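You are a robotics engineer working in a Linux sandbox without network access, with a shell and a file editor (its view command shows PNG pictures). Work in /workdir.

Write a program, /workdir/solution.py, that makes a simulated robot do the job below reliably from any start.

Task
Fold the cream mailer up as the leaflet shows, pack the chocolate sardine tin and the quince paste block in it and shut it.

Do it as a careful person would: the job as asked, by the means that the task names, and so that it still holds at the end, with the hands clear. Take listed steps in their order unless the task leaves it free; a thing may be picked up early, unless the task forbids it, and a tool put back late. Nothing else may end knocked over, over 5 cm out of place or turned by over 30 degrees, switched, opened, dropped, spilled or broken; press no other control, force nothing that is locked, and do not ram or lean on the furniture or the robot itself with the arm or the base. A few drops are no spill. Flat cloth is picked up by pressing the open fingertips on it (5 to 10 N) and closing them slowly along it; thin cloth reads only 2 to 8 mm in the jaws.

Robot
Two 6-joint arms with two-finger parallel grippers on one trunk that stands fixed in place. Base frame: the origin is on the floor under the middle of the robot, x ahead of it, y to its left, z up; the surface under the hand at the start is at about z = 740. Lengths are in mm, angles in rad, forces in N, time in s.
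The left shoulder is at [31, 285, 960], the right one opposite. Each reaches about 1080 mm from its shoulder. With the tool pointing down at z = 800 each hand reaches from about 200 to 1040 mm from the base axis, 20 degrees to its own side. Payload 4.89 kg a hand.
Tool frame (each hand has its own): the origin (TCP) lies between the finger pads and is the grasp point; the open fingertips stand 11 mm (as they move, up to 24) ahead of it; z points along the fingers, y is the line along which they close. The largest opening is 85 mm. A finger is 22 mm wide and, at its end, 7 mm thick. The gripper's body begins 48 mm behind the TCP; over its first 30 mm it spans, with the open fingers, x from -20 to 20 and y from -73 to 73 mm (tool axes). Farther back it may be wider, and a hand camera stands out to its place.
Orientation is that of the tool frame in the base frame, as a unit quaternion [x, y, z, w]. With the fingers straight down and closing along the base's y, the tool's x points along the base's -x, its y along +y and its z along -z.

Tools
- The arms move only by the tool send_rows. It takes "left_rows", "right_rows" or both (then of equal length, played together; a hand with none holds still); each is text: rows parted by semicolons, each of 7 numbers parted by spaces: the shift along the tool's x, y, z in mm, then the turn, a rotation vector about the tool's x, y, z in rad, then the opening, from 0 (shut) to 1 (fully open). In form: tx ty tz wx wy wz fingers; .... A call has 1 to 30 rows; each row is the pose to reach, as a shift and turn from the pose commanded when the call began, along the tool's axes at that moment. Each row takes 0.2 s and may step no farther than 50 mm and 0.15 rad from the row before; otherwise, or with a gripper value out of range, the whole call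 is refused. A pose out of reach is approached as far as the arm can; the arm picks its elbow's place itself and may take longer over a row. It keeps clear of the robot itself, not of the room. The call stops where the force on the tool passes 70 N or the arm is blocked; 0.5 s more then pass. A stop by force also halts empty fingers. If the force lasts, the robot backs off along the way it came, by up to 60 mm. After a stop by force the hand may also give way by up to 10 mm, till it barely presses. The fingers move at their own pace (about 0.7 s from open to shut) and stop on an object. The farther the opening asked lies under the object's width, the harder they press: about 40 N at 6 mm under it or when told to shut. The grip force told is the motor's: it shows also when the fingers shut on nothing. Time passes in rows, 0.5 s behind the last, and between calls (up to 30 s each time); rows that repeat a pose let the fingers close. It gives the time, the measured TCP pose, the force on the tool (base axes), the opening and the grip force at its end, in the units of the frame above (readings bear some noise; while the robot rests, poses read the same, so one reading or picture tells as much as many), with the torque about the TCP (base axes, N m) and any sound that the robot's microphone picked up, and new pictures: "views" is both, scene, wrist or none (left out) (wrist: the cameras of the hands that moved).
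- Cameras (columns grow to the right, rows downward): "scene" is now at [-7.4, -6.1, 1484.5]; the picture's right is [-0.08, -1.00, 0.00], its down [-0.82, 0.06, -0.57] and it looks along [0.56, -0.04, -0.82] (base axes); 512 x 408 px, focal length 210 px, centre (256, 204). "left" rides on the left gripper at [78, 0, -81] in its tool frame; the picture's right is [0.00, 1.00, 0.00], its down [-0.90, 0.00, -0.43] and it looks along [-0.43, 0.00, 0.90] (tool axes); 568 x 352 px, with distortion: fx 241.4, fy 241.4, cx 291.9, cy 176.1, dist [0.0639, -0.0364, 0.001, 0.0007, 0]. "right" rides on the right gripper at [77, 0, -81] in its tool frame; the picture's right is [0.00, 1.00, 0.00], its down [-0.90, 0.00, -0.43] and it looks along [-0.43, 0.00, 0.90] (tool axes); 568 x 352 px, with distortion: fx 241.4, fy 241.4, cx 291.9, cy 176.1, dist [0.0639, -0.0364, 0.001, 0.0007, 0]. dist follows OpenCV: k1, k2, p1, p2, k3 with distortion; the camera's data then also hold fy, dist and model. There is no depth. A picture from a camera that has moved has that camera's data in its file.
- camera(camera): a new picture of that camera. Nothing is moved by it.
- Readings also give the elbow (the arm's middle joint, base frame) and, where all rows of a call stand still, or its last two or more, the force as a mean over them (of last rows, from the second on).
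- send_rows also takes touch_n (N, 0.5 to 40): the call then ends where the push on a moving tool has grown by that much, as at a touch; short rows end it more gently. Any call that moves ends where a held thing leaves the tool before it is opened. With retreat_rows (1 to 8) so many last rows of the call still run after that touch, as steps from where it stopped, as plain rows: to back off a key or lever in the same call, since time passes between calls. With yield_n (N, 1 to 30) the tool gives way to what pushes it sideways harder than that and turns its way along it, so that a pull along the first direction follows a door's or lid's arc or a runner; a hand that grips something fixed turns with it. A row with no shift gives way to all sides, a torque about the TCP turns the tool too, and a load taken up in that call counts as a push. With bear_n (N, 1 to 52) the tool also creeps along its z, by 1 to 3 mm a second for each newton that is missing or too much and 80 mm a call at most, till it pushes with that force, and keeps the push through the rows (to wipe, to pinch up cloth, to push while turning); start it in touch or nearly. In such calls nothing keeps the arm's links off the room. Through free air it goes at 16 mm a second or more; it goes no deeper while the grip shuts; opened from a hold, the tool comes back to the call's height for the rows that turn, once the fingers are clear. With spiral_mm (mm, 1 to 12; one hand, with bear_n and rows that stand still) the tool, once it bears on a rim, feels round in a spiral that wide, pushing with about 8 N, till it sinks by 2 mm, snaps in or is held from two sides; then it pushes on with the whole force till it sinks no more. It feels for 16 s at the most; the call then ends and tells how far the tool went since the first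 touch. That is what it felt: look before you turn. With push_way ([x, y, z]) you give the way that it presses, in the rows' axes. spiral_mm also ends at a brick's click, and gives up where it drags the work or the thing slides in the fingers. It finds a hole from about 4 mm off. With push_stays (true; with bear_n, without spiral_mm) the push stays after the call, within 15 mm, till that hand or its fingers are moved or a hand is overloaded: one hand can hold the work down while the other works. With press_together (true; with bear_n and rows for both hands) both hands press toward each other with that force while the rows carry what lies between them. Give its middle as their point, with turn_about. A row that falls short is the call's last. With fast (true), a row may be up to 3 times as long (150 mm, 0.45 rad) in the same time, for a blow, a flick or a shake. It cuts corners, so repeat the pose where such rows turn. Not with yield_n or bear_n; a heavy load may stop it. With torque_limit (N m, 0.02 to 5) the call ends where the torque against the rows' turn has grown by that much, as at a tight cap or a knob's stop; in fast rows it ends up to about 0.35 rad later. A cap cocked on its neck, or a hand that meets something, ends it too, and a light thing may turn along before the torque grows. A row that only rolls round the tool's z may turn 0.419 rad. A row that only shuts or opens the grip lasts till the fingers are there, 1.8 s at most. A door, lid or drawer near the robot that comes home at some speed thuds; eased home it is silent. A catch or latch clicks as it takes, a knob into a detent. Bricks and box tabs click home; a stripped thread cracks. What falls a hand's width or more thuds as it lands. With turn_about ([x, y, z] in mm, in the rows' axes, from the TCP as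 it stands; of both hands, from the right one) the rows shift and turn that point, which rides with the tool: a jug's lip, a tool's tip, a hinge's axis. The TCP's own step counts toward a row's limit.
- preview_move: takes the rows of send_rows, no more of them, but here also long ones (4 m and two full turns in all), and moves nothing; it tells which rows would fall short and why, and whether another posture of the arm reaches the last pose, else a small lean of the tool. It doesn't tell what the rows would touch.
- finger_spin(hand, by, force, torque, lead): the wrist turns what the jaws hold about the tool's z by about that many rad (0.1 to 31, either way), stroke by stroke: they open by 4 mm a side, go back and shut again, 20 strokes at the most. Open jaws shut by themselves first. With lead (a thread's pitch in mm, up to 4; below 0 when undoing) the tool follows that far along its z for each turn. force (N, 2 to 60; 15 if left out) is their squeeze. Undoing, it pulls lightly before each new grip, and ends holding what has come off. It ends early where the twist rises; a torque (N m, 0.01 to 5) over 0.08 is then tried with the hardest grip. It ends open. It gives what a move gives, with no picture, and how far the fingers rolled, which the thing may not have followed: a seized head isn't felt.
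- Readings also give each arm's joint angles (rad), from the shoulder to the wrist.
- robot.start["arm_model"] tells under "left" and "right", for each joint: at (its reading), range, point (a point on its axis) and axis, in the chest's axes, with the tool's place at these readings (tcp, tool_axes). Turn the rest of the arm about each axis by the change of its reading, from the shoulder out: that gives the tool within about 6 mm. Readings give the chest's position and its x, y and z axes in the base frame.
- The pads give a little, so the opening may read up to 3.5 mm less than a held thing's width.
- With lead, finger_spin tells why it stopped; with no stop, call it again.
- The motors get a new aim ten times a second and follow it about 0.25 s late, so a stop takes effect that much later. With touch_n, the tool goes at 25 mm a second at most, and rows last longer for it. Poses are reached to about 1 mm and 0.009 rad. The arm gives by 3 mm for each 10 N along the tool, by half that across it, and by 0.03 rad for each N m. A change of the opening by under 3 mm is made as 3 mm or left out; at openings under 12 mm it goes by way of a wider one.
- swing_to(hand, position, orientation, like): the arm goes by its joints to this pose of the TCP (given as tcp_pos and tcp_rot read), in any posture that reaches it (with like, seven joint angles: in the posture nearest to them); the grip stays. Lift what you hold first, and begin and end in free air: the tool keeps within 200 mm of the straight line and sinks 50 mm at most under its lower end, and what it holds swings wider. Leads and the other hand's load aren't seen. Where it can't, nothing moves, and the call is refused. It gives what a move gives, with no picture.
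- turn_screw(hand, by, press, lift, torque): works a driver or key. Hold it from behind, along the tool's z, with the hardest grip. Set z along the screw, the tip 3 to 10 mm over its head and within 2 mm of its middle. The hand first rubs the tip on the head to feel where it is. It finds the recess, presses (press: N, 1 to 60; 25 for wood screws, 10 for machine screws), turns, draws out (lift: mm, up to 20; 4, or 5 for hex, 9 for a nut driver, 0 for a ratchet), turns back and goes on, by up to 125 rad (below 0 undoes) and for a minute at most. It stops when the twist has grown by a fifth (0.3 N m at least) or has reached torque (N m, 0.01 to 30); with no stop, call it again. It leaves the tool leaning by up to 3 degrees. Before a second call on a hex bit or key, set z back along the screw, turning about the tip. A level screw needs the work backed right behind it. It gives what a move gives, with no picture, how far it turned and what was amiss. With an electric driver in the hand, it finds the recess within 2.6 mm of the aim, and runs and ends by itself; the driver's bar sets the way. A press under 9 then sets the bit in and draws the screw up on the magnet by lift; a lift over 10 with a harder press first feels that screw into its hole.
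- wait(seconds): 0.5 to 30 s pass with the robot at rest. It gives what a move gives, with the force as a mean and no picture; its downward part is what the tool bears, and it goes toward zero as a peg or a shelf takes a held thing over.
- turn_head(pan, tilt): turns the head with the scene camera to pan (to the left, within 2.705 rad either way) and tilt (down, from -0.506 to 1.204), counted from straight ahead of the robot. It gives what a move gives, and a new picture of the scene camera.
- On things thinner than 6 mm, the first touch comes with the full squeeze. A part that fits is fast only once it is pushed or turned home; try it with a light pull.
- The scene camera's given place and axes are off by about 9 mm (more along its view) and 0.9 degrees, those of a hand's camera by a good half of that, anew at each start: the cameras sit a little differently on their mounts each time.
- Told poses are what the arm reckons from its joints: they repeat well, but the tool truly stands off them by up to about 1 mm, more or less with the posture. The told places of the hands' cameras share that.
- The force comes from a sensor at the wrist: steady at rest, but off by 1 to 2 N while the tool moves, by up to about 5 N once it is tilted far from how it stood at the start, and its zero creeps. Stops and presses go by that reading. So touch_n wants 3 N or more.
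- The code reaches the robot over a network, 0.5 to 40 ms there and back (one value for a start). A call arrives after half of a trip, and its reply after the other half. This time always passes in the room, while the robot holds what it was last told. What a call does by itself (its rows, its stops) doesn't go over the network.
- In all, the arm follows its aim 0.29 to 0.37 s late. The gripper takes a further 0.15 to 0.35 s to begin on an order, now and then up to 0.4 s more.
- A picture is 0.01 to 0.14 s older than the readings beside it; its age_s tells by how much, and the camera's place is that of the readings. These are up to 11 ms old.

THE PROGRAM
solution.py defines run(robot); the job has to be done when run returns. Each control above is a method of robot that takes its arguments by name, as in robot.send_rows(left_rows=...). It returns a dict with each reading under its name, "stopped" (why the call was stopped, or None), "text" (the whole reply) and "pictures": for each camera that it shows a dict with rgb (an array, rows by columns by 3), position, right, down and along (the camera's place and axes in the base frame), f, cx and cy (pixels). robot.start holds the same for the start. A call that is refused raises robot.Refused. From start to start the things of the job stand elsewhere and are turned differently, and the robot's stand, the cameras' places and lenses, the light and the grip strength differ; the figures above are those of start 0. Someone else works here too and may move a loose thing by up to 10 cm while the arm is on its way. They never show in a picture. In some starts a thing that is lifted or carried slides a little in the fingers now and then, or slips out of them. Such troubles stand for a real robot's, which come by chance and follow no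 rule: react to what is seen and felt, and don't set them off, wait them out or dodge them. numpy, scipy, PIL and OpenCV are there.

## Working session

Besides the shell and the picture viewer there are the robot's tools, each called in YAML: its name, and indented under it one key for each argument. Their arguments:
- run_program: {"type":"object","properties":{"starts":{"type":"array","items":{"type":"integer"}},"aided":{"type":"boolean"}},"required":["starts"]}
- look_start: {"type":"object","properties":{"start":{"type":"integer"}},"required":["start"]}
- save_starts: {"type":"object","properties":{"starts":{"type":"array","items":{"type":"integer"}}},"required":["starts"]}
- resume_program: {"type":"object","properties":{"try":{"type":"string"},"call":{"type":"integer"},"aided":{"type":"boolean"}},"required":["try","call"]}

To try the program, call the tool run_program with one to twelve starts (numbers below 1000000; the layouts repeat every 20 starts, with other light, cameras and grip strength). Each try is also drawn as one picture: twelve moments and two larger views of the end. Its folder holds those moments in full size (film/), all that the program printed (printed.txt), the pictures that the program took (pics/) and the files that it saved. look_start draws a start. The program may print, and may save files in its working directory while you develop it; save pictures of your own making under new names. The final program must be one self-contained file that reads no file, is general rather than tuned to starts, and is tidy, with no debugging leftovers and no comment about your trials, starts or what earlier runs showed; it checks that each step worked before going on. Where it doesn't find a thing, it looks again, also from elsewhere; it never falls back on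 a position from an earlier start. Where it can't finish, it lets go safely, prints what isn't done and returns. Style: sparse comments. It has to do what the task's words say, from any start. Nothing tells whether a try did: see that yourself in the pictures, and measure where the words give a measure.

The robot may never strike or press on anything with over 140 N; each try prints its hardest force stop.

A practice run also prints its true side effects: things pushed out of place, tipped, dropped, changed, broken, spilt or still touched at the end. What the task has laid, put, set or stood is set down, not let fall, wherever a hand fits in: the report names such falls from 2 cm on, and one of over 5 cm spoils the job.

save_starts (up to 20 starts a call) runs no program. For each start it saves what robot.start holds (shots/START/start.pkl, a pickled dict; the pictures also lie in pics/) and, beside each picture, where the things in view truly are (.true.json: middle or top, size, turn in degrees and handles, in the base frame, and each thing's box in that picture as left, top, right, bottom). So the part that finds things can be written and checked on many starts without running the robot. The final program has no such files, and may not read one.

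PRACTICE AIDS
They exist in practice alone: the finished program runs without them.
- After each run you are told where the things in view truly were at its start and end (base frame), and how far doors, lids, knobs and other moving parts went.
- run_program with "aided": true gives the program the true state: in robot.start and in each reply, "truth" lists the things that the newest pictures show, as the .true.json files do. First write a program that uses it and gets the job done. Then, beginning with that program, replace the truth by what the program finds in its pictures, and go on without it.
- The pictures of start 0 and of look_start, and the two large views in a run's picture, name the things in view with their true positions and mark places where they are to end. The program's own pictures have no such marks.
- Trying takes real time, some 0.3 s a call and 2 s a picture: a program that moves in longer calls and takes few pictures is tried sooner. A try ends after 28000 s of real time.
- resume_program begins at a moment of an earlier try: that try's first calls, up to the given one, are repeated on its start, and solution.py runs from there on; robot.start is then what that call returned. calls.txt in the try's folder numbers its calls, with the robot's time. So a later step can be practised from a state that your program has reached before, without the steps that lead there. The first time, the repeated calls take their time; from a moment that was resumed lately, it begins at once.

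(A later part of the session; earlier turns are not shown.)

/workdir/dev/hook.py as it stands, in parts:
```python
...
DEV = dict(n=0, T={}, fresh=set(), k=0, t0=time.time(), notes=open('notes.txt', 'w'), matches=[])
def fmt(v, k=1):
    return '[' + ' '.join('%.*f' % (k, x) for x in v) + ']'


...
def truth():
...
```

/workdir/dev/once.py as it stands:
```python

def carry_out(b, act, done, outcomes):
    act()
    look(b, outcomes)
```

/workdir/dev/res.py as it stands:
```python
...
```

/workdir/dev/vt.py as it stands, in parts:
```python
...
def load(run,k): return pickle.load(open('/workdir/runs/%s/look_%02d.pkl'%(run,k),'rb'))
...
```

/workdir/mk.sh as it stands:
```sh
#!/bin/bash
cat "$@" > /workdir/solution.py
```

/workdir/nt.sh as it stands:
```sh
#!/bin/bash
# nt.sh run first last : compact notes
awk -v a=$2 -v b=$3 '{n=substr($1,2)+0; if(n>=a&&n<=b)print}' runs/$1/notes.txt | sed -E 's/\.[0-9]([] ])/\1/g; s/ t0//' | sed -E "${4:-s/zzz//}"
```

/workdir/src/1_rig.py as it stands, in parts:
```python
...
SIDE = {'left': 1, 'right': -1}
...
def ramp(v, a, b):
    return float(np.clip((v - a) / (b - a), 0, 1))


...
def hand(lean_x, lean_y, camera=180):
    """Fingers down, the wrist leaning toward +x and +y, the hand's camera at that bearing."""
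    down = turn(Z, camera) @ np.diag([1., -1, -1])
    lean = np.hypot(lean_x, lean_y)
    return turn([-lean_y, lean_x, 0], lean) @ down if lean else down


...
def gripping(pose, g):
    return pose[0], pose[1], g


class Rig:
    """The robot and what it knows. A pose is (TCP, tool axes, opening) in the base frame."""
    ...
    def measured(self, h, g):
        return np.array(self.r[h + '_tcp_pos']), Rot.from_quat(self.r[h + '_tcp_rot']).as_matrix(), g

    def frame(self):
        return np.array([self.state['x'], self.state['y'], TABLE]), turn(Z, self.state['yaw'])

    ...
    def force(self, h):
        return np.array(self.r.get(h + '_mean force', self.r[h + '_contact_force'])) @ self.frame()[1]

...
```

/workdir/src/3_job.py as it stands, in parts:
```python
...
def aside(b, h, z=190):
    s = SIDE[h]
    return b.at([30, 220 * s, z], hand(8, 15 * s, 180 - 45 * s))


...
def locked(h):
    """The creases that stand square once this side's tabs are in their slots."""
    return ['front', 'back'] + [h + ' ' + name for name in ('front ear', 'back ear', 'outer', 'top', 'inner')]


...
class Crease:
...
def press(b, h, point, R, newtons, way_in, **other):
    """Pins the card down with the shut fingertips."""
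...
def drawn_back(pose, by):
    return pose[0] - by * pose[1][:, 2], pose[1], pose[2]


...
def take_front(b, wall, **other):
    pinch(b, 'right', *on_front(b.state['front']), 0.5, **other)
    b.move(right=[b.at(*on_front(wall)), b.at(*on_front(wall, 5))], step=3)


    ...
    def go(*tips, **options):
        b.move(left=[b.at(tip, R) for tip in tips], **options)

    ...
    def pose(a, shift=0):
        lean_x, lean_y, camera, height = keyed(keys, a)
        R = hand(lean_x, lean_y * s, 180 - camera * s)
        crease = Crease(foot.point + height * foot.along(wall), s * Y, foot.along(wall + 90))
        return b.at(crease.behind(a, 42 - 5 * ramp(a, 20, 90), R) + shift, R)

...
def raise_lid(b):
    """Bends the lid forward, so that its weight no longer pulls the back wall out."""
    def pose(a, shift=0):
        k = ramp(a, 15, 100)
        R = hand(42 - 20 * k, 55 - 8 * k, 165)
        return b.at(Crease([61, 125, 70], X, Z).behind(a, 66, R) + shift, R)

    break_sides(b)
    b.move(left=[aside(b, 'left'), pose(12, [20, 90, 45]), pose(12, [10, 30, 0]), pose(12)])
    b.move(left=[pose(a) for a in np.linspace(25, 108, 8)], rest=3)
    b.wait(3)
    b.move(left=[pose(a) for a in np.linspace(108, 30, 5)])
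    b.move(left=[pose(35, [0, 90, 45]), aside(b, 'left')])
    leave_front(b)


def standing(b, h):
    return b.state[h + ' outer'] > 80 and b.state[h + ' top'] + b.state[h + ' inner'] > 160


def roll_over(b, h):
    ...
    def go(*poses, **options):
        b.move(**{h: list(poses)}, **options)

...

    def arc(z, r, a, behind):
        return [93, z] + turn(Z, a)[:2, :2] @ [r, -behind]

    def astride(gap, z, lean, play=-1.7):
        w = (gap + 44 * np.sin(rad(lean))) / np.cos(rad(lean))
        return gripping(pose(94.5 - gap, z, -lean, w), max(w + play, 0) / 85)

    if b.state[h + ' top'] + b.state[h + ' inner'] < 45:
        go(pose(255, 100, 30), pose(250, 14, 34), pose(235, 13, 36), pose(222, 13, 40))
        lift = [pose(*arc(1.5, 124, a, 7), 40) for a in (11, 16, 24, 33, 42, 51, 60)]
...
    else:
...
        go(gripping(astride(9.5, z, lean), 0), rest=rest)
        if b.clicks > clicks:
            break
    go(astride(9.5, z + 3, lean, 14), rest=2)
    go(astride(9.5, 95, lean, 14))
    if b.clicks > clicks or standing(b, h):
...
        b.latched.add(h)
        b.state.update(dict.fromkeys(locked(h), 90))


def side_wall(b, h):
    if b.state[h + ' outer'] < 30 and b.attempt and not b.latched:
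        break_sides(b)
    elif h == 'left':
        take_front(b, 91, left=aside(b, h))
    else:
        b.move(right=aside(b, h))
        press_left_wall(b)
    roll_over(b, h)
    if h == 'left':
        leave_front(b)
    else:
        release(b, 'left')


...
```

```bash
cd /workdir
python3 - <<'E'
import re
p='/workdir/src/3_job.py'; s=open(p).read()
a=s.index("    if b.state[h + ' top'] + b.state[h + ' inner'] < 45:"); e=s.index("def side_wall")
s=s[:a]+'''    if b.state[h + ' top'] + b.state[h + ' inner'] < 45:
        go(pose(255, 100, 30), pose(250, 14, 34), pose(235, 13, 36), pose(222, 13, 40))
        lift = [pose(*arc(1.5, 124, a, 7), 40) for a in (11, 16, 24, 33, 42, 51, 60)]
        go(*lift, *(pose(*arc(1.5, 122 - 27 * k, 60 + 32 * k, 8), 40 - 6 * k, 62 * k) for k in np.linspace(0, 1, 7)[1:]), rest=2)
        # Pushed slowly and from close by, the first of the two creases takes all of the bend.
        go(*(pose(*arc(70.5, 25 + 30 * ramp(k, 0.4, 1), 90 + 90 * k, 8 - 6.5 * ramp(k, 0.2, 0.8)), 34 - 19 * k, 62) for k in np.linspace(0.15, 1, 16)))
    else:
        path = [pose(*arc(1.5, 54, a, 1.5), 45, 62, -1) for a in np.linspace(np.clip(b.state[h + ' outer'] - 12, 25, 78), 90, 8)]
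        go(drawn_back(path[0], 90), *path)
        go(pose(94.5, 68, 45, 35, -1), pose(84, 80, 45, 15), rest=2)
        go(pose(84, 64, 45, 15), step=3, rest=15)
        go(pose(84, 80, 45, 15), pose(94.5, 65, 45, 62, -1), pose(94.5, 55, 15, 62, -1), step=12)
    go(pose(36, 62, 13, 62), pose(35, 52, 10, 62), pose(34, 42, 6, 62), pose(34, 32, 3, 62), step=6)
    go(astride(55, 20, 4), astride(41, 17, 12))
    for gap, z in ((35, 17), (30, 17), (26, 17), (22, 17), (18.5, 16.5), (15, 15.5), (12, 14.5)):
        go(astride(gap, z, 12))
    for lean, z, rest in ((12, 14, 3), (15, 12.5, 1), (18, 11, 1), (21, 9.5, 1), (24, 8, 1)):
        go(gripping(astride(9.5, z, lean), 0), rest=rest)
        if b.clicks > clicks:
            break
    go(astride(9.5, z + 3, lean, 14), rest=2)
    go(astride(9.5, 95, lean, 14))
    if b.clicks > clicks or standing(b, h):
        go(pose(86, 100, 0), rest=2)
        press(b, h, (0, 86 * s, 72), hand(0, 0), 30, 20 * Z)
        go(pose(86, 115, 0))
        b.latched.add(h)
        b.state.update(dict.fromkeys(locked(h), 90))


'''+s[e:]
open(p,'w').write(s)
E
cat > dev/fine.py <<'E'

_move = Rig.move


def move(b, step=45, rest=0, views='none', touch=None, **paths):
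    out = _move(b, step, rest, views, touch, **paths)
    if len(paths) == 1 and 'roll_over' in (sys._getframe(1).f_code.co_name, sys._getframe(2).f_code.co_name) and sys._getframe(1).f_code.co_name != 'move':
        (h, poses), = paths.items()
        T = truth()
        R = b.frame()[1].T @ b.measured(h, 0)[1]
        w = b.r[h + '_opening']
        tip = b.tip(h) - SIDE[h] * max(w - 1.7, 0) / 2 * R[:, 1] * np.sign(R[1, 1])
        print('#%d y%.0f z%.1f l%.0f w%.0f g%.0f F%s %.0f/%.0f/%.0f%s' % (DEV['n'], abs(tip[1]), tip[2], -SIDE[h] * np.degrees(np.arcsin(R[1, 2])), w, b.r[h + '_grip_force'], fmt(b.force(h)[1:], 0), T[h + ' outer'], T[h + ' top'], T[h + ' inner'], ' click' * ('click' in b.r['text'])))
    return out


Rig.move = move
E
echo "RESUME = ('/workdir/runs/051_start107/look_07.pkl', 6, 8)" > dev/res.py
./mk.sh src/*.py dev/res.py dev/hook.py dev/fine.py dev/once.py; python3 dev/dry.py 6 8 2>&1 | tail -20
```

```text
== 6 roll the left wall over 35 s
  card pinch:117 ((np.float64(-1.5285575309496866), 'front/pad'), 'R', array([-59., -25.,  36.]))
  card take_front:139 ((np.float64(-2.7717270317771163), 'front/link'), 'R', array([-58., -25.,  31.]))
  hands 20 roll_over:424
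pair w2-w3 calls roll_over:424,roll_over:428: 367/231=28 361/219=29 342/135=32 351/104=32 381/80=32 446/290=19 453/276=21 455/184=30
== 7 roll the right wall over 37 s
  card press:91 ((np.float64(11.259238160459088), 'outL/pad'), 'L', array([-5., 98., 82.]))
  card release:112 ((np.float64(-4.470654173843809), 'outL/pad'), 'L', array([-5., 98., 64.]))
== 8 pack the quince paste block 26 s
total 437 s
```

resume_program:
  try: "051_start107"
  call: 97
  aided: true

```text
start 107: the program ran to its end; ended at 387 s after 53 calls; force stops 0; side effects: none; picture: runs/053_start107/film.png
truly, at the start (base frame, mm): cream mailer middle [559.0, 163.0, 741.0], turned -80.0 degrees; chocolate sardine tin middle [675.0, -230.0, 758.0], turned -169.0 degrees; cream mailer inside top [563.0, 164.0, 743.0], turned -80.0 degrees; quince paste block middle [651.0, -139.0, 758.0], turned -162.0 degrees; cream mailer left lid wing middle [724.0, 301.0, 741.0], turned to 0.0 degrees (shut 90.0, open 0.0); cream mailer left back ear middle [630.0, 293.0, 741.0], turned to 0.0 degrees (shut 90.0, open 0.0); cream mailer lid middle [742.0, 194.0, 741.0], turned to -0.0 degrees (shut 90.0, open 0.0); cream mailer back wall middle [651.0, 179.0, 741.0], turned to -0.0 degrees (shut 90.0, open 0.0); cream mailer left outer wall middle [537.0, 289.0, 741.0], turned to -0.0 degrees (shut 90.0, open 0.0); cream mailer left wall top middle [531.0, 327.0, 741.0], turned to 0.0 degrees (shut 90.0, open 0.0); cream mailer left inner wall middle [525.0, 364.0, 741.0], turned to 0.0 degrees (shut 90.0, open 0.0); order board middle [663.0, -184.0, 744.0], turned -165.0 degrees; cream mailer tuck flap middle [829.0, 209.0, 741.0], turned to -0.0 degrees (shut 90.0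, open 0.0); leaflet middle [965.0, 226.0, 873.0], turned -91.0 degrees; cream mailer right inner wall middle [593.0, -37.0, 741.0], turned to 0.0 degrees (shut 90.0, open 0.0); cream mailer right lid wing middle [760.0, 88.0, 741.0], turned to 0.0 degrees (shut 90.0, open 0.0)
truly, at the end (base frame, mm): cream mailer middle [458.0, 180.0, 741.0], turned -89.0 degrees; chocolate sardine tin middle [675.0, -230.0, 758.0], turned -169.0 degrees; cream mailer inside top [462.0, 180.0, 743.0], turned -89.0 degrees; quince paste block middle [651.0, -139.0, 758.0], turned -162.0 degrees; cream mailer tuck flap middle [547.0, 181.0, 953.0], turned to -0.0 degrees (shut 90.0, open 0.0); cream mailer right lid wing middle [530.0, 73.0, 867.0], turned to -0.0 degrees (shut 90.0, open 0.0); cream mailer left lid wing middle [527.0, 289.0, 867.0], turned to 1.3 degrees (shut 90.0, open 0.0); cream mailer left inner wall middle [457.0, 293.0, 813.0], turned to 68.8 degrees (shut 90.0, open 0.0); cream mailer lid middle [529.0, 181.0, 867.0], turned to -12.0 degrees (shut 90.0, open 0.0); cream mailer right wall top middle [459.0, 90.0, 810.0], turned to 93.2 degrees (shut 90.0, open 0.0); cream mailer left wall top middle [457.0, 323.0, 794.0], turned to 38.4 degrees (shut 90.0, open 0.0); cream mailer right outer wall middle [459.0, 87.0, 776.0], turned to 89.6 degrees (shut 90.0, open 0.0); cream mailer right inner wall middle [459.0, 94.0, 776.0], turned to 86.2 degrees (shut 90.0, open 0.0); cream mailer right front ear middle [425.0, 90.0, 776.0], turned to 89.5 degrees (shut 90.0, open 0.0); cream mailer left front ear middle [423.0, 269.0, 776.0], turned to 92.4 degrees (shut 90.0, open 0.0); cream mailer right back ear middle [491.0, 90.0, 775.0], turned to 89.5 degrees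 (shut 90.0, open 0.0)
truly, parts that move: cream mailer left lid wing turns from 90 (shut) to 0 (open) degrees: 0 at the start, 0 to 1.3 on the way, 1.3 at the end; cream mailer left back ear turns from 90 (shut) to 0 (open) degrees: 0 at the start, 0 to 90.7 on the way, 89.1 at the end; cream mailer lid turns from 90 (shut) to 0 (open) degrees: -0 at the start, -12 to -0 on the way, -12 at the end; cream mailer back wall turns from 90 (shut) to 0 (open) degrees: -0 at the start, -0 to 91.1 on the way, 90.2 at the end; cream mailer left outer wall turns from 90 (shut) to 0 (open) degrees: -0 at the start, -0 to 90.4 on the way, 42.3 at the end; cream mailer left wall top turns from 90 (shut) to 0 (open) degrees: 0 at the start, 0 to 67.9 on the way, 38.4 at the end; cream mailer left inner wall turns from 90 (shut) to 0 (open) degrees: 0 at the start, 0 to 117.2 on the way, 68.8 at the end; cream mailer tuck flap turns from 90 (shut) to 0 (open) degrees: -0 at the start, -0 to -0 on the way, -0 at the end
#100 y222 z13.2 l40 w0 g21 F[1 0] 16/2/1
#101 y98 z96.9 l34 w62 g0 F[1 1] 88/6/5
#102 y37 z73.6 l15 w65 g0 F[2 2] 90/65/13
#103 y34 z33.3 l3 w66 g2 F[2 3] 90/67/62
#104 y56 z17.9 l-12 w48 g3 F[4 -1] 90/68/83
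#106 y61 z17.6 l-12 w44 g0 F[-0 -0] 89/68/87
#107 y66 z18.0 l-12 w38 g1 F[-0 -0] 90/68/91
#108 y69 z17.6 l-12 w35 g1 F[-0 0] 90/68/95
#109 y74 z18.3 l-12 w30 g2 F[1 -0] 90/68/99
#110 y77 z17.7 l-12 w27 g2 F[1 0] 90/67/103
#111 y81 z16.7 l-12 w24 g2 F[2 2] 90/67/107
#112 y84 z16.0 l-12 w20 g3 F[2 3] 90/67/111
#113 y86 z15.8 l-10 w17 g23 F[0 3] 90/62/117
#114 y85 z15.6 l-13 w19 g26 F[2 4] 90/63/117
#115 y85 z14.7 l-16 w22 g25 F[1 4] 90/63/116
#116 y85 z14.3 l-18 w24 g25 F[4 7] 90/64/116
#117 y85 z13.6 l-22 w27 g24 F[2 11] 90/65/115
#118 y78 z9.8 l-24 w44 g0 F[-0 -0] 90/61/111
#119 y79 z94.6 l-24 w44 g0 F[1 -2] 52/38/69
L1 #122 328s roll-left-wall m[0.71] lo=52 lt=39 li=68 err[-0.5 -0.2 -0.1]
#127 y222 z12.8 l40 w0 g22 F[-0 -1] 16/2/2
#128 y99 z96.5 l34 w63 g0 F[-1 -0] 88/6/5
#129 y38 z72.8 l15 w65 g0 F[-2 1] 90/71/11
#130 y35 z32.5 l3 w63 g0 F[0 2] 90/98/26
#131 y55 z17.2 l-12 w50 g0 F[2 -1] 90/99/49
#132 y61 z17.6 l-12 w44 g0 F[2 -1] 90/99/53
#133 y66 z18.1 l-12 w39 g2 F[-1 2] 90/99/58
#134 y69 z18.5 l-12 w35 g3 F[1 2] 90/99/61
#135 y71 z18.6 l-11 w34 g8 F[3 0] 90/94/68
#136 y74 z19.3 l-11 w31 g9 F[3 5] 90/85/80
#137 y77 z19.7 l-11 w28 g12 F[1 7] 90/79/89
#138 y80 z19.6 l-11 w25 g10 F[2 10] 90/73/99
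#139 y87 z19.7 l-11 w17 g26 F[-7 13] 90/72/108
#140 y87 z19.0 l-13 w18 g26 F[-7 12] 90/78/103
#141 y87 z18.0 l-16 w21 g26 F[-6 14] 90/80/100 click
#142 y79 z13.5 l-18 w38 g0 F[0 -0] 90/80/99
#143 y78 z95.4 l-18 w38 g0 F[0 -2] 90/80/99
#144 y86 z100.7 l0 w0 g24 F[0 -1] 90/80/99
#145 y86 z83.9 l0 w0 g24 F[0 -1] 90/80/99
#146 y85 z71.7 l0 w0 g24 F[-0 11] 90/83/97
#147 y85 z69.4 l0 w0 g24 F[-1 20] 90/94/86
#148 y86 z115.2 l0 w0 g24 F[0 -1] 90/93/86
L2 #150 387s roll-right-wall m[0.59]  err[-0.8 0.6 -0.1]lo+9
real 246
```

```bash
cd /workdir
sed -i "s/take_front(b, 91, left=aside(b, h))/take_front(b, 88, left=aside(b, h))/" src/3_job.py
sed -i "s|F%s %.0f/%.0f/%.0f%s' % (DEV|F%s %.0f/%.0f/%.0f f%.1f b%.1f%s' % (DEV|; s|T\[h + ' inner'\], ' click'|T[h + ' inner'], T['front'], T['back'], ' click'|" dev/fine.py
echo "RESUME = ('/workdir/runs/051_start107/look_07.pkl', 6, 7)" > dev/res.py
./mk.sh src/*.py dev/res.py dev/hook.py dev/fine.py dev/once.py; python3 - <<'E'
import pickle
for r in ('051_start107','051_start112','051_start26'):
    d=pickle.load(open('/workdir/runs/%s/look_07.pkl'%r,'rb')); print({k:round(d['rig']['state'][k]-d['truth'][k],1) for k in ('x','y','yaw','front','back')})
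E
```

```text
{'x': np.float64(-0.8), 'y': np.float64(0.6), 'yaw': np.float64(0.4), 'front': np.float64(0.4), 'back': np.float64(0.6)}
{'x': np.float64(-0.3), 'y': np.float64(-0.5), 'yaw': np.float64(-0.3), 'front': np.float64(-0.0), 'back': np.float64(0.8)}
{'x': np.float64(0.0), 'y': np.float64(0.6), 'yaw': np.float64(0.5), 'front': np.float64(0.2), 'back': np.float64(0.5)}
```

resume_program:
  try: "051_start107"
  call: 97
  aided: true

```text
start 107: the program ran to its end; ended at 330 s after 26 calls; force stops 0; side effects: none; picture: runs/054_start107/film.png
truly, at the start (base frame, mm): cream mailer middle [559.0, 163.0, 741.0], turned -80.0 degrees; chocolate sardine tin middle [675.0, -230.0, 758.0], turned -169.0 degrees; cream mailer inside top [563.0, 164.0, 743.0], turned -80.0 degrees; quince paste block middle [651.0, -139.0, 758.0], turned -162.0 degrees; cream mailer left lid wing middle [724.0, 301.0, 741.0], turned to 0.0 degrees (shut 90.0, open 0.0); cream mailer left back ear middle [630.0, 293.0, 741.0], turned to 0.0 degrees (shut 90.0, open 0.0); cream mailer lid middle [742.0, 194.0, 741.0], turned to -0.0 degrees (shut 90.0, open 0.0); cream mailer back wall middle [651.0, 179.0, 741.0], turned to -0.0 degrees (shut 90.0, open 0.0); cream mailer left outer wall middle [537.0, 289.0, 741.0], turned to -0.0 degrees (shut 90.0, open 0.0); cream mailer left wall top middle [531.0, 327.0, 741.0], turned to 0.0 degrees (shut 90.0, open 0.0); cream mailer left inner wall middle [525.0, 364.0, 741.0], turned to 0.0 degrees (shut 90.0, open 0.0); order board middle [663.0, -184.0, 744.0], turned -165.0 degrees; cream mailer tuck flap middle [829.0, 209.0, 741.0], turned to -0.0 degrees (shut 90.0, open 0.0); leaflet middle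 [965.0, 226.0, 873.0], turned -91.0 degrees; cream mailer right inner wall middle [593.0, -37.0, 741.0], turned to 0.0 degrees (shut 90.0, open 0.0); cream mailer right lid wing middle [760.0, 88.0, 741.0], turned to 0.0 degrees (shut 90.0, open 0.0)
truly, at the end (base frame, mm): cream mailer middle [457.0, 183.0, 742.0], turned -90.0 degrees; chocolate sardine tin middle [675.0, -230.0, 758.0], turned -169.0 degrees; cream mailer inside top [461.0, 183.0, 743.0], turned -90.0 degrees; quince paste block middle [651.0, -139.0, 758.0], turned -162.0 degrees; cream mailer tuck flap middle [544.0, 184.0, 953.0], turned to -0.0 degrees (shut 90.0, open 0.0); cream mailer left lid wing middle [525.0, 291.0, 867.0], turned to 1.3 degrees (shut 90.0, open 0.0); cream mailer right lid wing middle [528.0, 76.0, 867.0], turned to -0.0 degrees (shut 90.0, open 0.0); cream mailer lid middle [527.0, 184.0, 867.0], turned to -12.1 degrees (shut 90.0, open 0.0); cream mailer left wall top middle [456.0, 273.0, 810.0], turned to 94.9 degrees (shut 90.0, open 0.0); cream mailer left outer wall middle [456.0, 277.0, 776.0], turned to 89.7 degrees (shut 90.0, open 0.0); cream mailer left inner wall middle [456.0, 270.0, 776.0], turned to 85.5 degrees (shut 90.0, open 0.0); cream mailer right front ear middle [425.0, 92.0, 775.0], turned to 87.7 degrees (shut 90.0, open 0.0); cream mailer left front ear middle [424.0, 273.0, 775.0], turned to 89.5 degrees (shut 90.0, open 0.0); cream mailer right back ear middle [490.0, 94.0, 774.0], turned to 90.8 degrees (shut 90.0, open 0.0); cream mailer right inner wall middle [459.0, -17.0, 766.0], turned to 1.2 degrees (shut 90.0, open 0.0); cream mailer right wall top middle [458.0, 19.0, 757.0], turned to 1.2 degrees (shut 90.0, open 0.0)
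truly, parts that move: cream mailer left lid wing turns from 90 (shut) to 0 (open) degrees: 0 at the start, 0 to 1.3 on the way, 1.3 at the end; cream mailer left back ear turns from 90 (shut) to 0 (open) degrees: 0 at the start, 0 to 90.1 on the way, 89.5 at the end; cream mailer lid turns from 90 (shut) to 0 (open) degrees: -0 at the start, -12.1 to -0 on the way, -12.1 at the end; cream mailer back wall turns from 90 (shut) to 0 (open) degrees: -0 at the start, -0 to 91.3 on the way, 90.6 at the end; cream mailer left outer wall turns from 90 (shut) to 0 (open) degrees: -0 at the start, -0 to 90.4 on the way, 89.7 at the end; cream mailer left wall top turns from 90 (shut) to 0 (open) degrees: 0 at the start, 0 to 99.3 on the way, 94.9 at the end; cream mailer left inner wall turns from 90 (shut) to 0 (open) degrees: 0 at the start, 0 to 100.3 on the way, 85.5 at the end; cream mailer tuck flap turns from 90 (shut) to 0 (open) degrees: -0 at the start, -0 to -0 on the way, -0 at the end
#100 y222 z12.8 l40 w0 g21 F[0 0] 16/2/2 f88.1 b90.6
#101 y98 z96.8 l34 w62 g0 F[1 1] 88/6/5 f88.1 b90.6
#102 y38 z73.6 l15 w64 g0 F[2 1] 90/68/11 f88.0 b90.6
#103 y35 z33.2 l3 w62 g0 F[-0 1] 90/99/25 f88.0 b90.6
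#105 y56 z17.5 l-12 w48 g0 F[-1 0] 90/99/50 f88.0 b90.6
#106 y61 z17.1 l-12 w44 g1 F[-2 -1] 90/99/55 f88.0 b90.6
#107 y66 z17.2 l-12 w38 g1 F[-2 -1] 90/99/60 f88.0 b90.6
#108 y69 z17.4 l-12 w36 g4 F[-2 -2] 90/98/63 f87.7 b90.6
#109 y72 z18.0 l-11 w32 g7 F[-4 1] 89/92/72 f87.6 b90.6
#110 y74 z18.6 l-11 w30 g8 F[-5 2] 89/85/82 f87.6 b90.6
#111 y78 z19.1 l-11 w26 g7 F[-5 7] 89/76/95 f87.6 b90.6
#112 y80 z19.0 l-11 w24 g9 F[-6 11] 90/73/100 f87.6 b90.6
#113 y86 z18.0 l-11 w16 g22 F[-1 9] 90/80/100 f87.6 b90.6 click
#114 y79 z16.4 l-12 w33 g0 F[1 -1] 90/80/99 f87.7 b90.6
#115 y79 z94.5 l-12 w33 g0 F[1 -2] 90/80/99 f87.9 b90.6
#116 y86 z100.2 l0 w0 g24 F[1 -2] 90/80/99 f88.0 b90.6
#117 y87 z84.0 l-0 w0 g24 F[0 -1] 90/80/99 f88.0 b90.6
#118 y86 z71.3 l-0 w0 g24 F[0 13] 90/88/92 f88.0 b90.6
#119 y86 z70.5 l-0 w0 g23 F[0 28] 90/95/86 f88.0 b90.6
#120 y86 z114.9 l-0 w0 g24 F[1 -2] 90/95/86 f88.0 b90.6
L1 #123 330s roll-left-wall m[0.71]  err[-1.0 -0.2 0.6]
real 138
```

```bash
cd /workdir
python3 - <<'E'
p='/workdir/src/3_job.py'; s=open(p).read()
s=s.replace("take_front(b, 88, left=aside(b, h))\n    else:\n        b.move(right=aside","take_front(b, 87.5, left=aside(b, h))\n    else:\n        b.move(right=aside")
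s=s.replace("((12, 14, 3), (15, 12.5, 1), (18, 11, 1), (21, 9.5, 1), (24, 8, 1))","((12, 14, 3), (15, 12.5, 1), (18, 10.5, 1), (21, 8.5, 1))")
s=s.replace("hand(0, 0), 30, 20 * Z)","hand(0, 0), 24, 20 * Z)")
s=s.replace("np.linspace(25, 108, 8)","np.linspace(25, 105, 8)").replace("np.linspace(108, 30, 5)","np.linspace(105, 30, 5)")
open(p,'w').write(s)
E
grep -n "take_front(b, 8" src/3_job.py
echo "RESUME = ('/workdir/runs/053_start107/look_01.pkl', 6, 7)" > dev/res.py
./mk.sh src/*.py dev/res.py dev/hook.py dev/fine.py dev/once.py; sed -n '1,2p;120,124p' runs/053_start107/calls.txt; wc -l runs/053_start107/calls.txt
```

```text
344:        take_front(b, 88, left=aside(b, h))
441:        take_front(b, 87.5, left=aside(b, h))
1 4.1 s send_rows
2 7.6 s send_rows
120 323.8 s send_rows
121 324.8 s send_rows
122 328.3 s send_rows
123 337.0 s send_rows
124 339.5 s send_rows
150 runs/053_start107/calls.txt
```

resume_program:
  try: "053_start107"
  call: 122
  aided: true

```text
start 107: the program ran to its end; ended at 378 s after 25 calls; force stops 0; side effects: none; picture: runs/055_start107/film.png
truly, at the start (base frame, mm): cream mailer middle [559.0, 163.0, 741.0], turned -80.0 degrees; chocolate sardine tin middle [675.0, -230.0, 758.0], turned -169.0 degrees; cream mailer inside top [563.0, 164.0, 743.0], turned -80.0 degrees; quince paste block middle [651.0, -139.0, 758.0], turned -162.0 degrees; cream mailer left lid wing middle [724.0, 301.0, 741.0], turned to 0.0 degrees (shut 90.0, open 0.0); cream mailer left back ear middle [630.0, 293.0, 741.0], turned to 0.0 degrees (shut 90.0, open 0.0); cream mailer lid middle [742.0, 194.0, 741.0], turned to -0.0 degrees (shut 90.0, open 0.0); cream mailer back wall middle [651.0, 179.0, 741.0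], turned to -0.0 degrees (shut 90.0, open 0.0); cream mailer left outer wall middle [537.0, 289.0, 741.0], turned to -0.0 degrees (shut 90.0, open 0.0); cream mailer left wall top middle [531.0, 327.0, 741.0], turned to 0.0 degrees (shut 90.0, open 0.0); cream mailer left inner wall middle [525.0, 364.0, 741.0], turned to 0.0 degrees (shut 90.0, open 0.0); order board middle [663.0, -184.0, 744.0], turned -165.0 degrees; cream mailer tuck flap middle [829.0, 209.0, 741.0], turned to -0.0 degrees (shut 90.0, open 0.0); leaflet middle [965.0, 226.0, 873.0], turned -91.0 degrees; cream mailer right inner wall middle [593.0, -37.0, 741.0], turned to 0.0 degrees (shut 90.0, open 0.0); cream mailer right lid wing middle [760.0, 88.0, 741.0], turned to 0.0 degrees (shut 90.0, open 0.0)
truly, at the end (base frame, mm): cream mailer middle [456.0, 184.0, 741.0], turned -89.0 degrees; chocolate sardine tin middle [675.0, -230.0, 758.0], turned -169.0 degrees; cream mailer inside top [460.0, 184.0, 743.0], turned -89.0 degrees; quince paste block middle [651.0, -139.0, 758.0], turned -162.0 degrees; cream mailer tuck flap middle [554.0, 186.0, 951.0], turned to -0.0 degrees (shut 90.0, open 0.0); cream mailer left lid wing middle [530.0, 293.0, 866.0], turned to 1.3 degrees (shut 90.0, open 0.0); cream mailer right lid wing middle [534.0, 78.0, 866.0], turned to -0.0 degrees (shut 90.0, open 0.0); cream mailer left inner wall middle [454.0, 288.0, 814.0], turned to 70.5 degrees (shut 90.0, open 0.0); cream mailer lid middle [532.0, 185.0, 866.0], turned to -12.7 degrees (shut 90.0, open 0.0); cream mailer left wall top middle [454.0, 320.0, 799.0], turned to 38.6 degrees (shut 90.0, open 0.0); cream mailer right front ear middle [420.0, 92.0, 778.0], turned to 87.7 degrees (shut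 90.0, open 0.0); cream mailer left front ear middle [417.0, 274.0, 778.0], turned to 88.7 degrees (shut 90.0, open 0.0); cream mailer left back ear middle [488.0, 275.0, 776.0], turned to 88.9 degrees (shut 90.0, open 0.0); cream mailer left outer wall middle [454.0, 299.0, 769.0], turned to 51.6 degrees (shut 90.0, open 0.0); cream mailer right back ear middle [492.0, 95.0, 776.0], turned to 90.7 degrees (shut 90.0, open 0.0); cream mailer right inner wall middle [460.0, -17.0, 765.0], turned to 1.2 degrees (shut 90.0, open 0.0)
truly, parts that move: cream mailer left lid wing turns from 90 (shut) to 0 (open) degrees: 0 at the start, 0 to 1.3 on the way, 1.3 at the end; cream mailer left back ear turns from 90 (shut) to 0 (open) degrees: 0 at the start, 0 to 90.7 on the way, 88.9 at the end; cream mailer lid turns from 90 (shut) to 0 (open) degrees: -0 at the start, -12.7 to -0 on the way, -12.7 at the end; cream mailer back wall turns from 90 (shut) to 0 (open) degrees: -0 at the start, -0 to 91.1 on the way, 88.1 at the end; cream mailer left outer wall turns from 90 (shut) to 0 (open) degrees: -0 at the start, -0 to 90.4 on the way, 51.6 at the end; cream mailer left wall top turns from 90 (shut) to 0 (open) degrees: 0 at the start, 0 to 70.1 on the way, 38.6 at the end; cream mailer left inner wall turns from 90 (shut) to 0 (open) degrees: 0 at the start, 0 to 119.2 on the way, 70.5 at the end; cream mailer tuck flap turns from 90 (shut) to 0 (open) degrees: -0 at the start, -0 to -0 on the way, -0 at the end
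#125 y51 z98.9 l45 w62 g0 F[1 -1] 89/38/69 f87.3 b89.6
#126 y84 z79.8 l45 w15 g0 F[1 0] 90/38/69 f87.3 b89.6
#127 y84 z67.7 l45 w17 g6 F[1 13] 88/70/84 f87.3 b89.6
#128 y35 z71.4 l15 w63 g0 F[2 -1] 88/40/69 f87.1 b88.8
#129 y35 z32.5 l3 w63 g1 F[1 -2] 85/45/81 f87.1 b88.8
#130 y55 z17.0 l-12 w50 g2 F[1 -2] 88/47/104 f87.6 b88.6
#131 y61 z17.7 l-12 w43 g1 F[1 -1] 89/48/107 f86.9 b88.4
#133 y66 z17.8 l-12 w38 g0 F[1 0] 90/54/105 f87.1 b88.4
#134 y71 z17.3 l-12 w34 g1 F[-0 0] 90/56/107 f87.1 b88.4
#135 y73 z17.7 l-12 w31 g1 F[-0 0] 90/57/109 f87.1 b88.4
#136 y77 z17.1 l-12 w27 g1 F[0 0] 90/58/112 f87.1 b88.4
#137 y81 z16.0 l-12 w24 g1 F[1 1] 90/60/114 f87.1 b88.4
#138 y84 z15.7 l-12 w20 g2 F[2 3] 90/60/117 f87.1 b88.4
#139 y86 z15.6 l-10 w17 g24 F[1 2] 90/60/119 f87.1 b88.4
#140 y86 z15.2 l-13 w19 g26 F[4 4] 90/61/119 f87.1 b88.4
#141 y85 z14.3 l-16 w22 g25 F[3 6] 90/62/118 f87.1 b88.5
#142 y85 z12.9 l-19 w25 g24 F[4 10] 90/63/116 f87.2 b88.5
#143 y78 z10.7 l-21 w42 g0 F[-0 -2] 90/61/110 f87.1 b88.5
#144 y79 z93.9 l-21 w42 g0 F[1 -2] 52/39/70 f87.2 b88.4
L1 #147 378s roll-left-wall m[0.72]  err[-0.2 -0.2 0.4]
real 286
```

```bash
cd /workdir; python3 - <<'E'
p='/workdir/src/3_job.py'; s=open(p).read()
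old=s[s.index("        go(pose(94.5, 68, 45, 35, -1)"):s.index("    go(pose(36, 62, 13, 62)")]
s=s.replace(old,'''        go(pose(94.5, 68, 55, 35, -1), pose(87.5, 80, 55, 12), rest=2)
        go(pose(87.5, 74, 55, 12), pose(86.5, 60, 55, 12), step=3, rest=20)
        go(pose(87, 80, 55, 12), pose(94.5, 65, 45, 62, -1), pose(94.5, 55, 15, 62, -1), step=12)
''')
open(p,'w').write(s)
E
./mk.sh src/*.py dev/res.py dev/hook.py dev/fine.py dev/once.py
```

```text
(no output)
```

resume_program:
  try: "053_start107"
  call: 122
  aided: true

```text
start 107: the program ran to its end; ended at 385 s after 29 calls; force stops 0; side effects: none; picture: runs/056_start107/film.png
truly, at the start (base frame, mm): cream mailer middle [559.0, 163.0, 741.0], turned -80.0 degrees; chocolate sardine tin middle [675.0, -230.0, 758.0], turned -169.0 degrees; cream mailer inside top [563.0, 164.0, 743.0], turned -80.0 degrees; quince paste block middle [651.0, -139.0, 758.0], turned -162.0 degrees; cream mailer left lid wing middle [724.0, 301.0, 741.0], turned to 0.0 degrees (shut 90.0, open 0.0); cream mailer left back ear middle [630.0, 293.0, 741.0], turned to 0.0 degrees (shut 90.0, open 0.0); cream mailer lid middle [742.0, 194.0, 741.0], turned to -0.0 degrees (shut 90.0, open 0.0); cream mailer back wall middle [651.0, 179.0, 741.0], turned to -0.0 degrees (shut 90.0, open 0.0); cream mailer left outer wall middle [537.0, 289.0, 741.0], turned to -0.0 degrees (shut 90.0, open 0.0); cream mailer left wall top middle [531.0, 327.0, 741.0], turned to 0.0 degrees (shut 90.0, open 0.0); cream mailer left inner wall middle [525.0, 364.0, 741.0], turned to 0.0 degrees (shut 90.0, open 0.0); order board middle [663.0, -184.0, 744.0], turned -165.0 degrees; cream mailer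 tuck flap middle [829.0, 209.0, 741.0], turned to -0.0 degrees (shut 90.0, open 0.0); leaflet middle [965.0, 226.0, 873.0], turned -91.0 degrees; cream mailer right inner wall middle [593.0, -37.0, 741.0], turned to 0.0 degrees (shut 90.0, open 0.0); cream mailer right lid wing middle [760.0, 88.0, 741.0], turned to 0.0 degrees (shut 90.0, open 0.0)
truly, at the end (base frame, mm): cream mailer middle [456.0, 185.0, 741.0], turned -89.0 degrees; chocolate sardine tin middle [675.0, -230.0, 758.0], turned -169.0 degrees; cream mailer inside top [460.0, 185.0, 743.0], turned -89.0 degrees; quince paste block middle [651.0, -139.0, 758.0], turned -162.0 degrees; cream mailer tuck flap middle [555.0, 186.0, 951.0], turned to -0.0 degrees (shut 90.0, open 0.0); cream mailer left lid wing middle [530.0, 293.0, 866.0], turned to 1.3 degrees (shut 90.0, open 0.0); cream mailer right lid wing middle [534.0, 78.0, 866.0], turned to -0.0 degrees (shut 90.0, open 0.0); cream mailer left wall top middle [455.0, 275.0, 810.0], turned to 90.5 degrees (shut 90.0, open 0.0); cream mailer lid middle [532.0, 186.0, 866.0], turned to -13.0 degrees (shut 90.0, open 0.0); cream mailer left outer wall middle [455.0, 278.0, 776.0], turned to 89.6 degrees (shut 90.0, open 0.0); cream mailer left inner wall middle [455.0, 271.0, 776.0], turned to 88.9 degrees (shut 90.0, open 0.0); cream mailer left front ear middle [422.0, 274.0, 775.0], turned to 89.5 degrees (shut 90.0, open 0.0); cream mailer right front ear middle [425.0, 93.0, 775.0], turned to 87.7 degrees (shut 90.0, open 0.0); cream mailer left back ear middle [489.0, 275.0, 775.0], turned to 89.5 degrees (shut 90.0, open 0.0); cream mailer right back ear middle [492.0, 96.0, 775.0], turned to 90.7 degrees (shut 90.0, open 0.0); cream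 mailer right inner wall middle [460.0, -16.0, 765.0], turned to 1.2 degrees (shut 90.0, open 0.0)
truly, parts that move: cream mailer left lid wing turns from 90 (shut) to 0 (open) degrees: 0 at the start, 0 to 1.3 on the way, 1.3 at the end; cream mailer left back ear turns from 90 (shut) to 0 (open) degrees: 0 at the start, 0 to 90.2 on the way, 89.5 at the end; cream mailer lid turns from 90 (shut) to 0 (open) degrees: -0 at the start, -13 to -0 on the way, -13 at the end; cream mailer back wall turns from 90 (shut) to 0 (open) degrees: -0 at the start, -0 to 90.1 on the way, 88.2 at the end; cream mailer left outer wall turns from 90 (shut) to 0 (open) degrees: -0 at the start, -0 to 90.4 on the way, 89.6 at the end; cream mailer left wall top turns from 90 (shut) to 0 (open) degrees: 0 at the start, 0 to 98 on the way, 90.5 at the end; cream mailer left inner wall turns from 90 (shut) to 0 (open) degrees: 0 at the start, 0 to 116.6 on the way, 88.9 at the end; cream mailer tuck flap turns from 90 (shut) to 0 (open) degrees: -0 at the start, -0 to -0 on the way, -0 at the end
#125 y51 z98.9 l45 w62 g0 F[1 -1] 89/38/69 f87.3 b89.6
#126 y88 z79.3 l55 w12 g1 F[1 1] 89/38/69 f87.2 b88.2
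#127 y85 z68.3 l56 w17 g14 F[-4 28] 89/98/58 f87.1 b88.2
#128 y36 z71.3 l15 w63 g0 F[2 0] 88/54/58 f87.1 b88.2
#129 y35 z32.6 l3 w63 g1 F[1 -1] 85/56/71 f87.1 b88.2
#130 y55 z16.5 l-12 w51 g4 F[1 -2] 88/53/97 f87.5 b87.9
#131 y59 z16.1 l-12 w46 g5 F[-0 -2] 89/38/117 f87.8 b87.9
#133 y66 z17.7 l-12 w38 g1 F[1 0] 90/64/95 f87.2 b87.8
#134 y70 z17.1 l-12 w34 g1 F[1 -2] 90/68/95 f87.2 b87.8
#135 y74 z17.5 l-12 w31 g1 F[0 -1] 90/71/96 f87.2 b87.8
#136 y77 z17.2 l-12 w27 g1 F[1 1] 90/73/97 f87.2 b87.8
#137 y80 z16.8 l-11 w24 g4 F[-1 4] 90/71/102 f87.2 b87.8
#138 y82 z17.1 l-11 w22 g4 F[-1 5] 90/69/106 f87.2 b87.8
#139 y86 z17.4 l-11 w17 g23 F[1 7] 90/70/110 f87.1 b87.8
#140 y86 z16.8 l-13 w18 g27 F[3 7] 90/74/106 f87.1 b87.8
#141 y85 z15.8 l-15 w21 g26 F[1 12] 90/80/101 f87.2 b87.8 click
#142 y79 z12.9 l-18 w39 g0 F[1 -2] 90/80/100 f87.3 b87.9
#143 y78 z94.9 l-18 w39 g0 F[1 -2] 90/80/100 f87.4 b87.9
#144 y86 z100.2 l0 w0 g24 F[1 -1] 90/80/100 f87.4 b87.9
#145 y86 z84.1 l0 w0 g24 F[1 -0] 90/80/100 f87.4 b87.9
#146 y86 z72.0 l0 w0 g24 F[-1 11] 90/80/100 f87.4 b88.0
#147 y85 z70.6 l0 w0 g24 F[-1 19] 90/91/89 f87.4 b88.0
#148 y87 z114.7 l0 w0 g24 F[1 -1] 90/91/89 f87.4 b88.0
L1 #151 385s roll-left-wall m[0.71]  err[-0.1 -0.9 0.3]
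real 153
```

```bash
cd /workdir
python3 - <<'E'
p='/workdir/src/3_job.py'; s=open(p).read()
old=s[s.index("    go(pose(36, 62, 13, 62)"):s.index("    for gap, z in")]
s=s.replace(old,'''    go(pose(38, 62, 13, 59), pose(40, 52, 10, 56), pose(42, 42, 6, 53), pose(46, 33, 2, 49), step=6)
    go(astride(44, 26, 5), astride(39, 20, 12))
''')
s=s.replace("for gap, z in ((35, 17), (30, 17),","for gap, z in ((34, 17.5), (30, 17),")
open(p,'w').write(s)
E
./mk.sh src/*.py dev/res.py dev/hook.py dev/fine.py dev/once.py
```

```text
(no output)
```

resume_program:
  try: "053_start107"
  call: 122
  aided: true

```text
start 107: the program ran to its end; ended at 380 s after 26 calls; force stops 0; side effects: none; picture: runs/057_start107/film.png
truly, at the start (base frame, mm): cream mailer middle [559.0, 163.0, 741.0], turned -80.0 degrees; chocolate sardine tin middle [675.0, -230.0, 758.0], turned -169.0 degrees; cream mailer inside top [563.0, 164.0, 743.0], turned -80.0 degrees; quince paste block middle [651.0, -139.0, 758.0], turned -162.0 degrees; cream mailer left lid wing middle [724.0, 301.0, 741.0], turned to 0.0 degrees (shut 90.0, open 0.0); cream mailer left back ear middle [630.0, 293.0, 741.0], turned to 0.0 degrees (shut 90.0, open 0.0); cream mailer lid middle [742.0, 194.0, 741.0], turned to -0.0 degrees (shut 90.0, open 0.0); cream mailer back wall middle [651.0, 179.0, 741.0], turned to -0.0 degrees (shut 90.0, open 0.0); cream mailer left outer wall middle [537.0, 289.0, 741.0], turned to -0.0 degrees (shut 90.0, open 0.0); cream mailer left wall top middle [531.0, 327.0, 741.0], turned to 0.0 degrees (shut 90.0, open 0.0); cream mailer left inner wall middle [525.0, 364.0, 741.0], turned to 0.0 degrees (shut 90.0, open 0.0); order board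 middle [663.0, -184.0, 744.0], turned -165.0 degrees; cream mailer tuck flap middle [829.0, 209.0, 741.0], turned to -0.0 degrees (shut 90.0, open 0.0); leaflet middle [965.0, 226.0, 873.0], turned -91.0 degrees; cream mailer right inner wall middle [593.0, -37.0, 741.0], turned to 0.0 degrees (shut 90.0, open 0.0); cream mailer right lid wing middle [760.0, 88.0, 741.0], turned to 0.0 degrees (shut 90.0, open 0.0)
truly, at the end (base frame, mm): cream mailer middle [457.0, 184.0, 741.0], turned -89.0 degrees; chocolate sardine tin middle [675.0, -230.0, 758.0], turned -169.0 degrees; cream mailer inside top [461.0, 184.0, 743.0], turned -89.0 degrees; quince paste block middle [651.0, -139.0, 758.0], turned -162.0 degrees; cream mailer tuck flap middle [556.0, 185.0, 951.0], turned to -0.0 degrees (shut 90.0, open 0.0); cream mailer left lid wing middle [531.0, 293.0, 866.0], turned to 1.3 degrees (shut 90.0, open 0.0); cream mailer right lid wing middle [535.0, 77.0, 866.0], turned to -0.0 degrees (shut 90.0, open 0.0); cream mailer left wall top middle [455.0, 274.0, 811.0], turned to 74.1 degrees (shut 90.0, open 0.0); cream mailer lid middle [533.0, 185.0, 866.0], turned to -13.0 degrees (shut 90.0, open 0.0); cream mailer left inner wall middle [456.0, 270.0, 778.0], turned to 105.0 degrees (shut 90.0, open 0.0); cream mailer left outer wall middle [455.0, 277.0, 776.0], turned to 89.8 degrees (shut 90.0, open 0.0); cream mailer right front ear middle [425.0, 92.0, 775.0], turned to 87.7 degrees (shut 90.0, open 0.0); cream mailer left front ear middle [422.0, 273.0, 775.0], turned to 89.6 degrees (shut 90.0, open 0.0); cream mailer right back ear middle [492.0, 95.0, 776.0], turned to 90.7 degrees (shut 90.0, open 0.0); cream mailer left back ear middle [489.0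, 274.0, 776.0], turned to 89.5 degrees (shut 90.0, open 0.0); cream mailer right inner wall middle [460.0, -17.0, 765.0], turned to 1.2 degrees (shut 90.0, open 0.0)
truly, parts that move: cream mailer left lid wing turns from 90 (shut) to 0 (open) degrees: 0 at the start, 0 to 1.3 on the way, 1.3 at the end; cream mailer left back ear turns from 90 (shut) to 0 (open) degrees: 0 at the start, 0 to 91.2 on the way, 89.5 at the end; cream mailer lid turns from 90 (shut) to 0 (open) degrees: -0 at the start, -13 to -0 on the way, -13 at the end; cream mailer back wall turns from 90 (shut) to 0 (open) degrees: -0 at the start, -0 to 90.1 on the way, 87.9 at the end; cream mailer left outer wall turns from 90 (shut) to 0 (open) degrees: -0 at the start, -0 to 90.4 on the way, 89.8 at the end; cream mailer left wall top turns from 90 (shut) to 0 (open) degrees: 0 at the start, 0 to 88.1 on the way, 74.1 at the end; cream mailer left inner wall turns from 90 (shut) to 0 (open) degrees: 0 at the start, 0 to 113.4 on the way, 105 at the end; cream mailer tuck flap turns from 90 (shut) to 0 (open) degrees: -0 at the start, -0 to -0 on the way, -0 at the end
#125 y51 z98.7 l45 w62 g0 F[1 -1] 88/38/69 f87.4 b89.5
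#126 y88 z79.5 l55 w12 g1 F[1 1] 88/38/69 f87.3 b88.0
#127 y85 z69.2 l56 w18 g14 F[-3 29] 88/88/59 f87.1 b88.0
#128 y36 z70.8 l15 w62 g0 F[2 -0] 88/50/58 f87.2 b88.0
#129 y47 z33.2 l2 w48 g1 F[1 -0] 88/58/79 f87.2 b88.0
#130 y57 z20.7 l-12 w48 g0 F[1 -1] 88/62/89 f87.2 b88.0
#131 y62 z18.1 l-12 w43 g0 F[1 -1] 88/64/92 f87.2 b88.0
#132 y66 z17.6 l-12 w38 g1 F[1 0] 89/66/94 f87.2 b88.0
#133 y70 z17.8 l-12 w34 g1 F[1 -1] 89/67/97 f87.2 b88.0
#135 y74 z17.7 l-12 w31 g1 F[1 -1] 89/70/98 f87.3 b87.9
#136 y82 z18.4 l-12 w20 g6 F[7 2] 90/69/109 f87.3 b87.9
#137 y81 z16.8 l-12 w22 g3 F[2 2] 90/69/107 f87.3 b87.9
#139 y84 z14.5 l-12 w21 g1 F[1 -2] 90/69/109 f87.3 b87.9
#140 y85 z15.2 l-10 w17 g27 F[-0 1] 90/66/113 f87.3 b87.8
#141 y85 z15.0 l-13 w19 g26 F[-1 2] 90/68/112 f87.3 b87.9
#142 y85 z14.4 l-15 w22 g25 F[-1 7] 90/71/109 f87.3 b87.9
#143 y85 z13.1 l-19 w25 g24 F[-1 10] 90/74/106 f87.2 b87.9
#144 y79 z10.7 l-21 w42 g0 F[0 -1] 90/74/105 f87.1 b87.9
#145 y79 z93.8 l-21 w42 g0 F[0 -2] 90/74/105 f87.1 b87.9
L1 #148 380s roll-left-wall m[0.72] front=88 lo=90 lt=89 li=92 err[-0.3 -0.5 0.1]lt+15 li-13
real 160
```

```bash
cd /workdir; ./nt.sh 057_start107 133 140 | cut -c1-330; ls runs/057_start107
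```

```text
#133 358s roll_over:941 L[-0 85 21] w34 F[-2 1 -1] M[1 -1 -0] front=87 lo=89 lt=67 li=97
#134 360s roll_over:941 L[0 88 20] w31 F[-1 0 -1] M[1 -0 -0] front=87 lo=89 lt=70 li=98 | stopped in row 1 (left hand): the held thing left the tool; the commanded pose is now the 
#135 361s roll_over:941 L[-0 88 20] w31 F[-1 1 -1] R[-59 -25 34] w3 F[-0 -1 8] M[1 -1 -0] front=87 lo=89 lt=70 li=98
#136 363s roll_over:941 L[0 90 20] w20 F[-2 7 2] M[1 -1 -0] front=87 lo=90 lt=69 li=109
#137 364s roll_over:941 L[-0 91 18] w22 F[-1 2 2] M[1 -1 -0] front=87 lo=90 lt=69 li=107
#138 366s roll_over:941 L[-0 92 17] w20 F[-1 0 0] M[1 -1 -0] front=87 lo=90 lt=69 li=109 | stopped in row 1 (left hand): the held thing left the tool; the commanded pose is now the 
#139 367s roll_over:941 L[-0 93 16] w21 F[-0 1 -2] R[-59 -25 34] w3 F[-2 -5 8] M[1 -0 -0] front=87 lo=90 lt=69 li=109
#140 368s roll_over:943 L[0 92 16] w17 F[-1 -0 1] M[1 -0 -0] front=87 lo=90 lt=66 li=113
calls.txt
film
film.png
look_01.pkl
notes.txt
pics
printed.txt
solution.py
```

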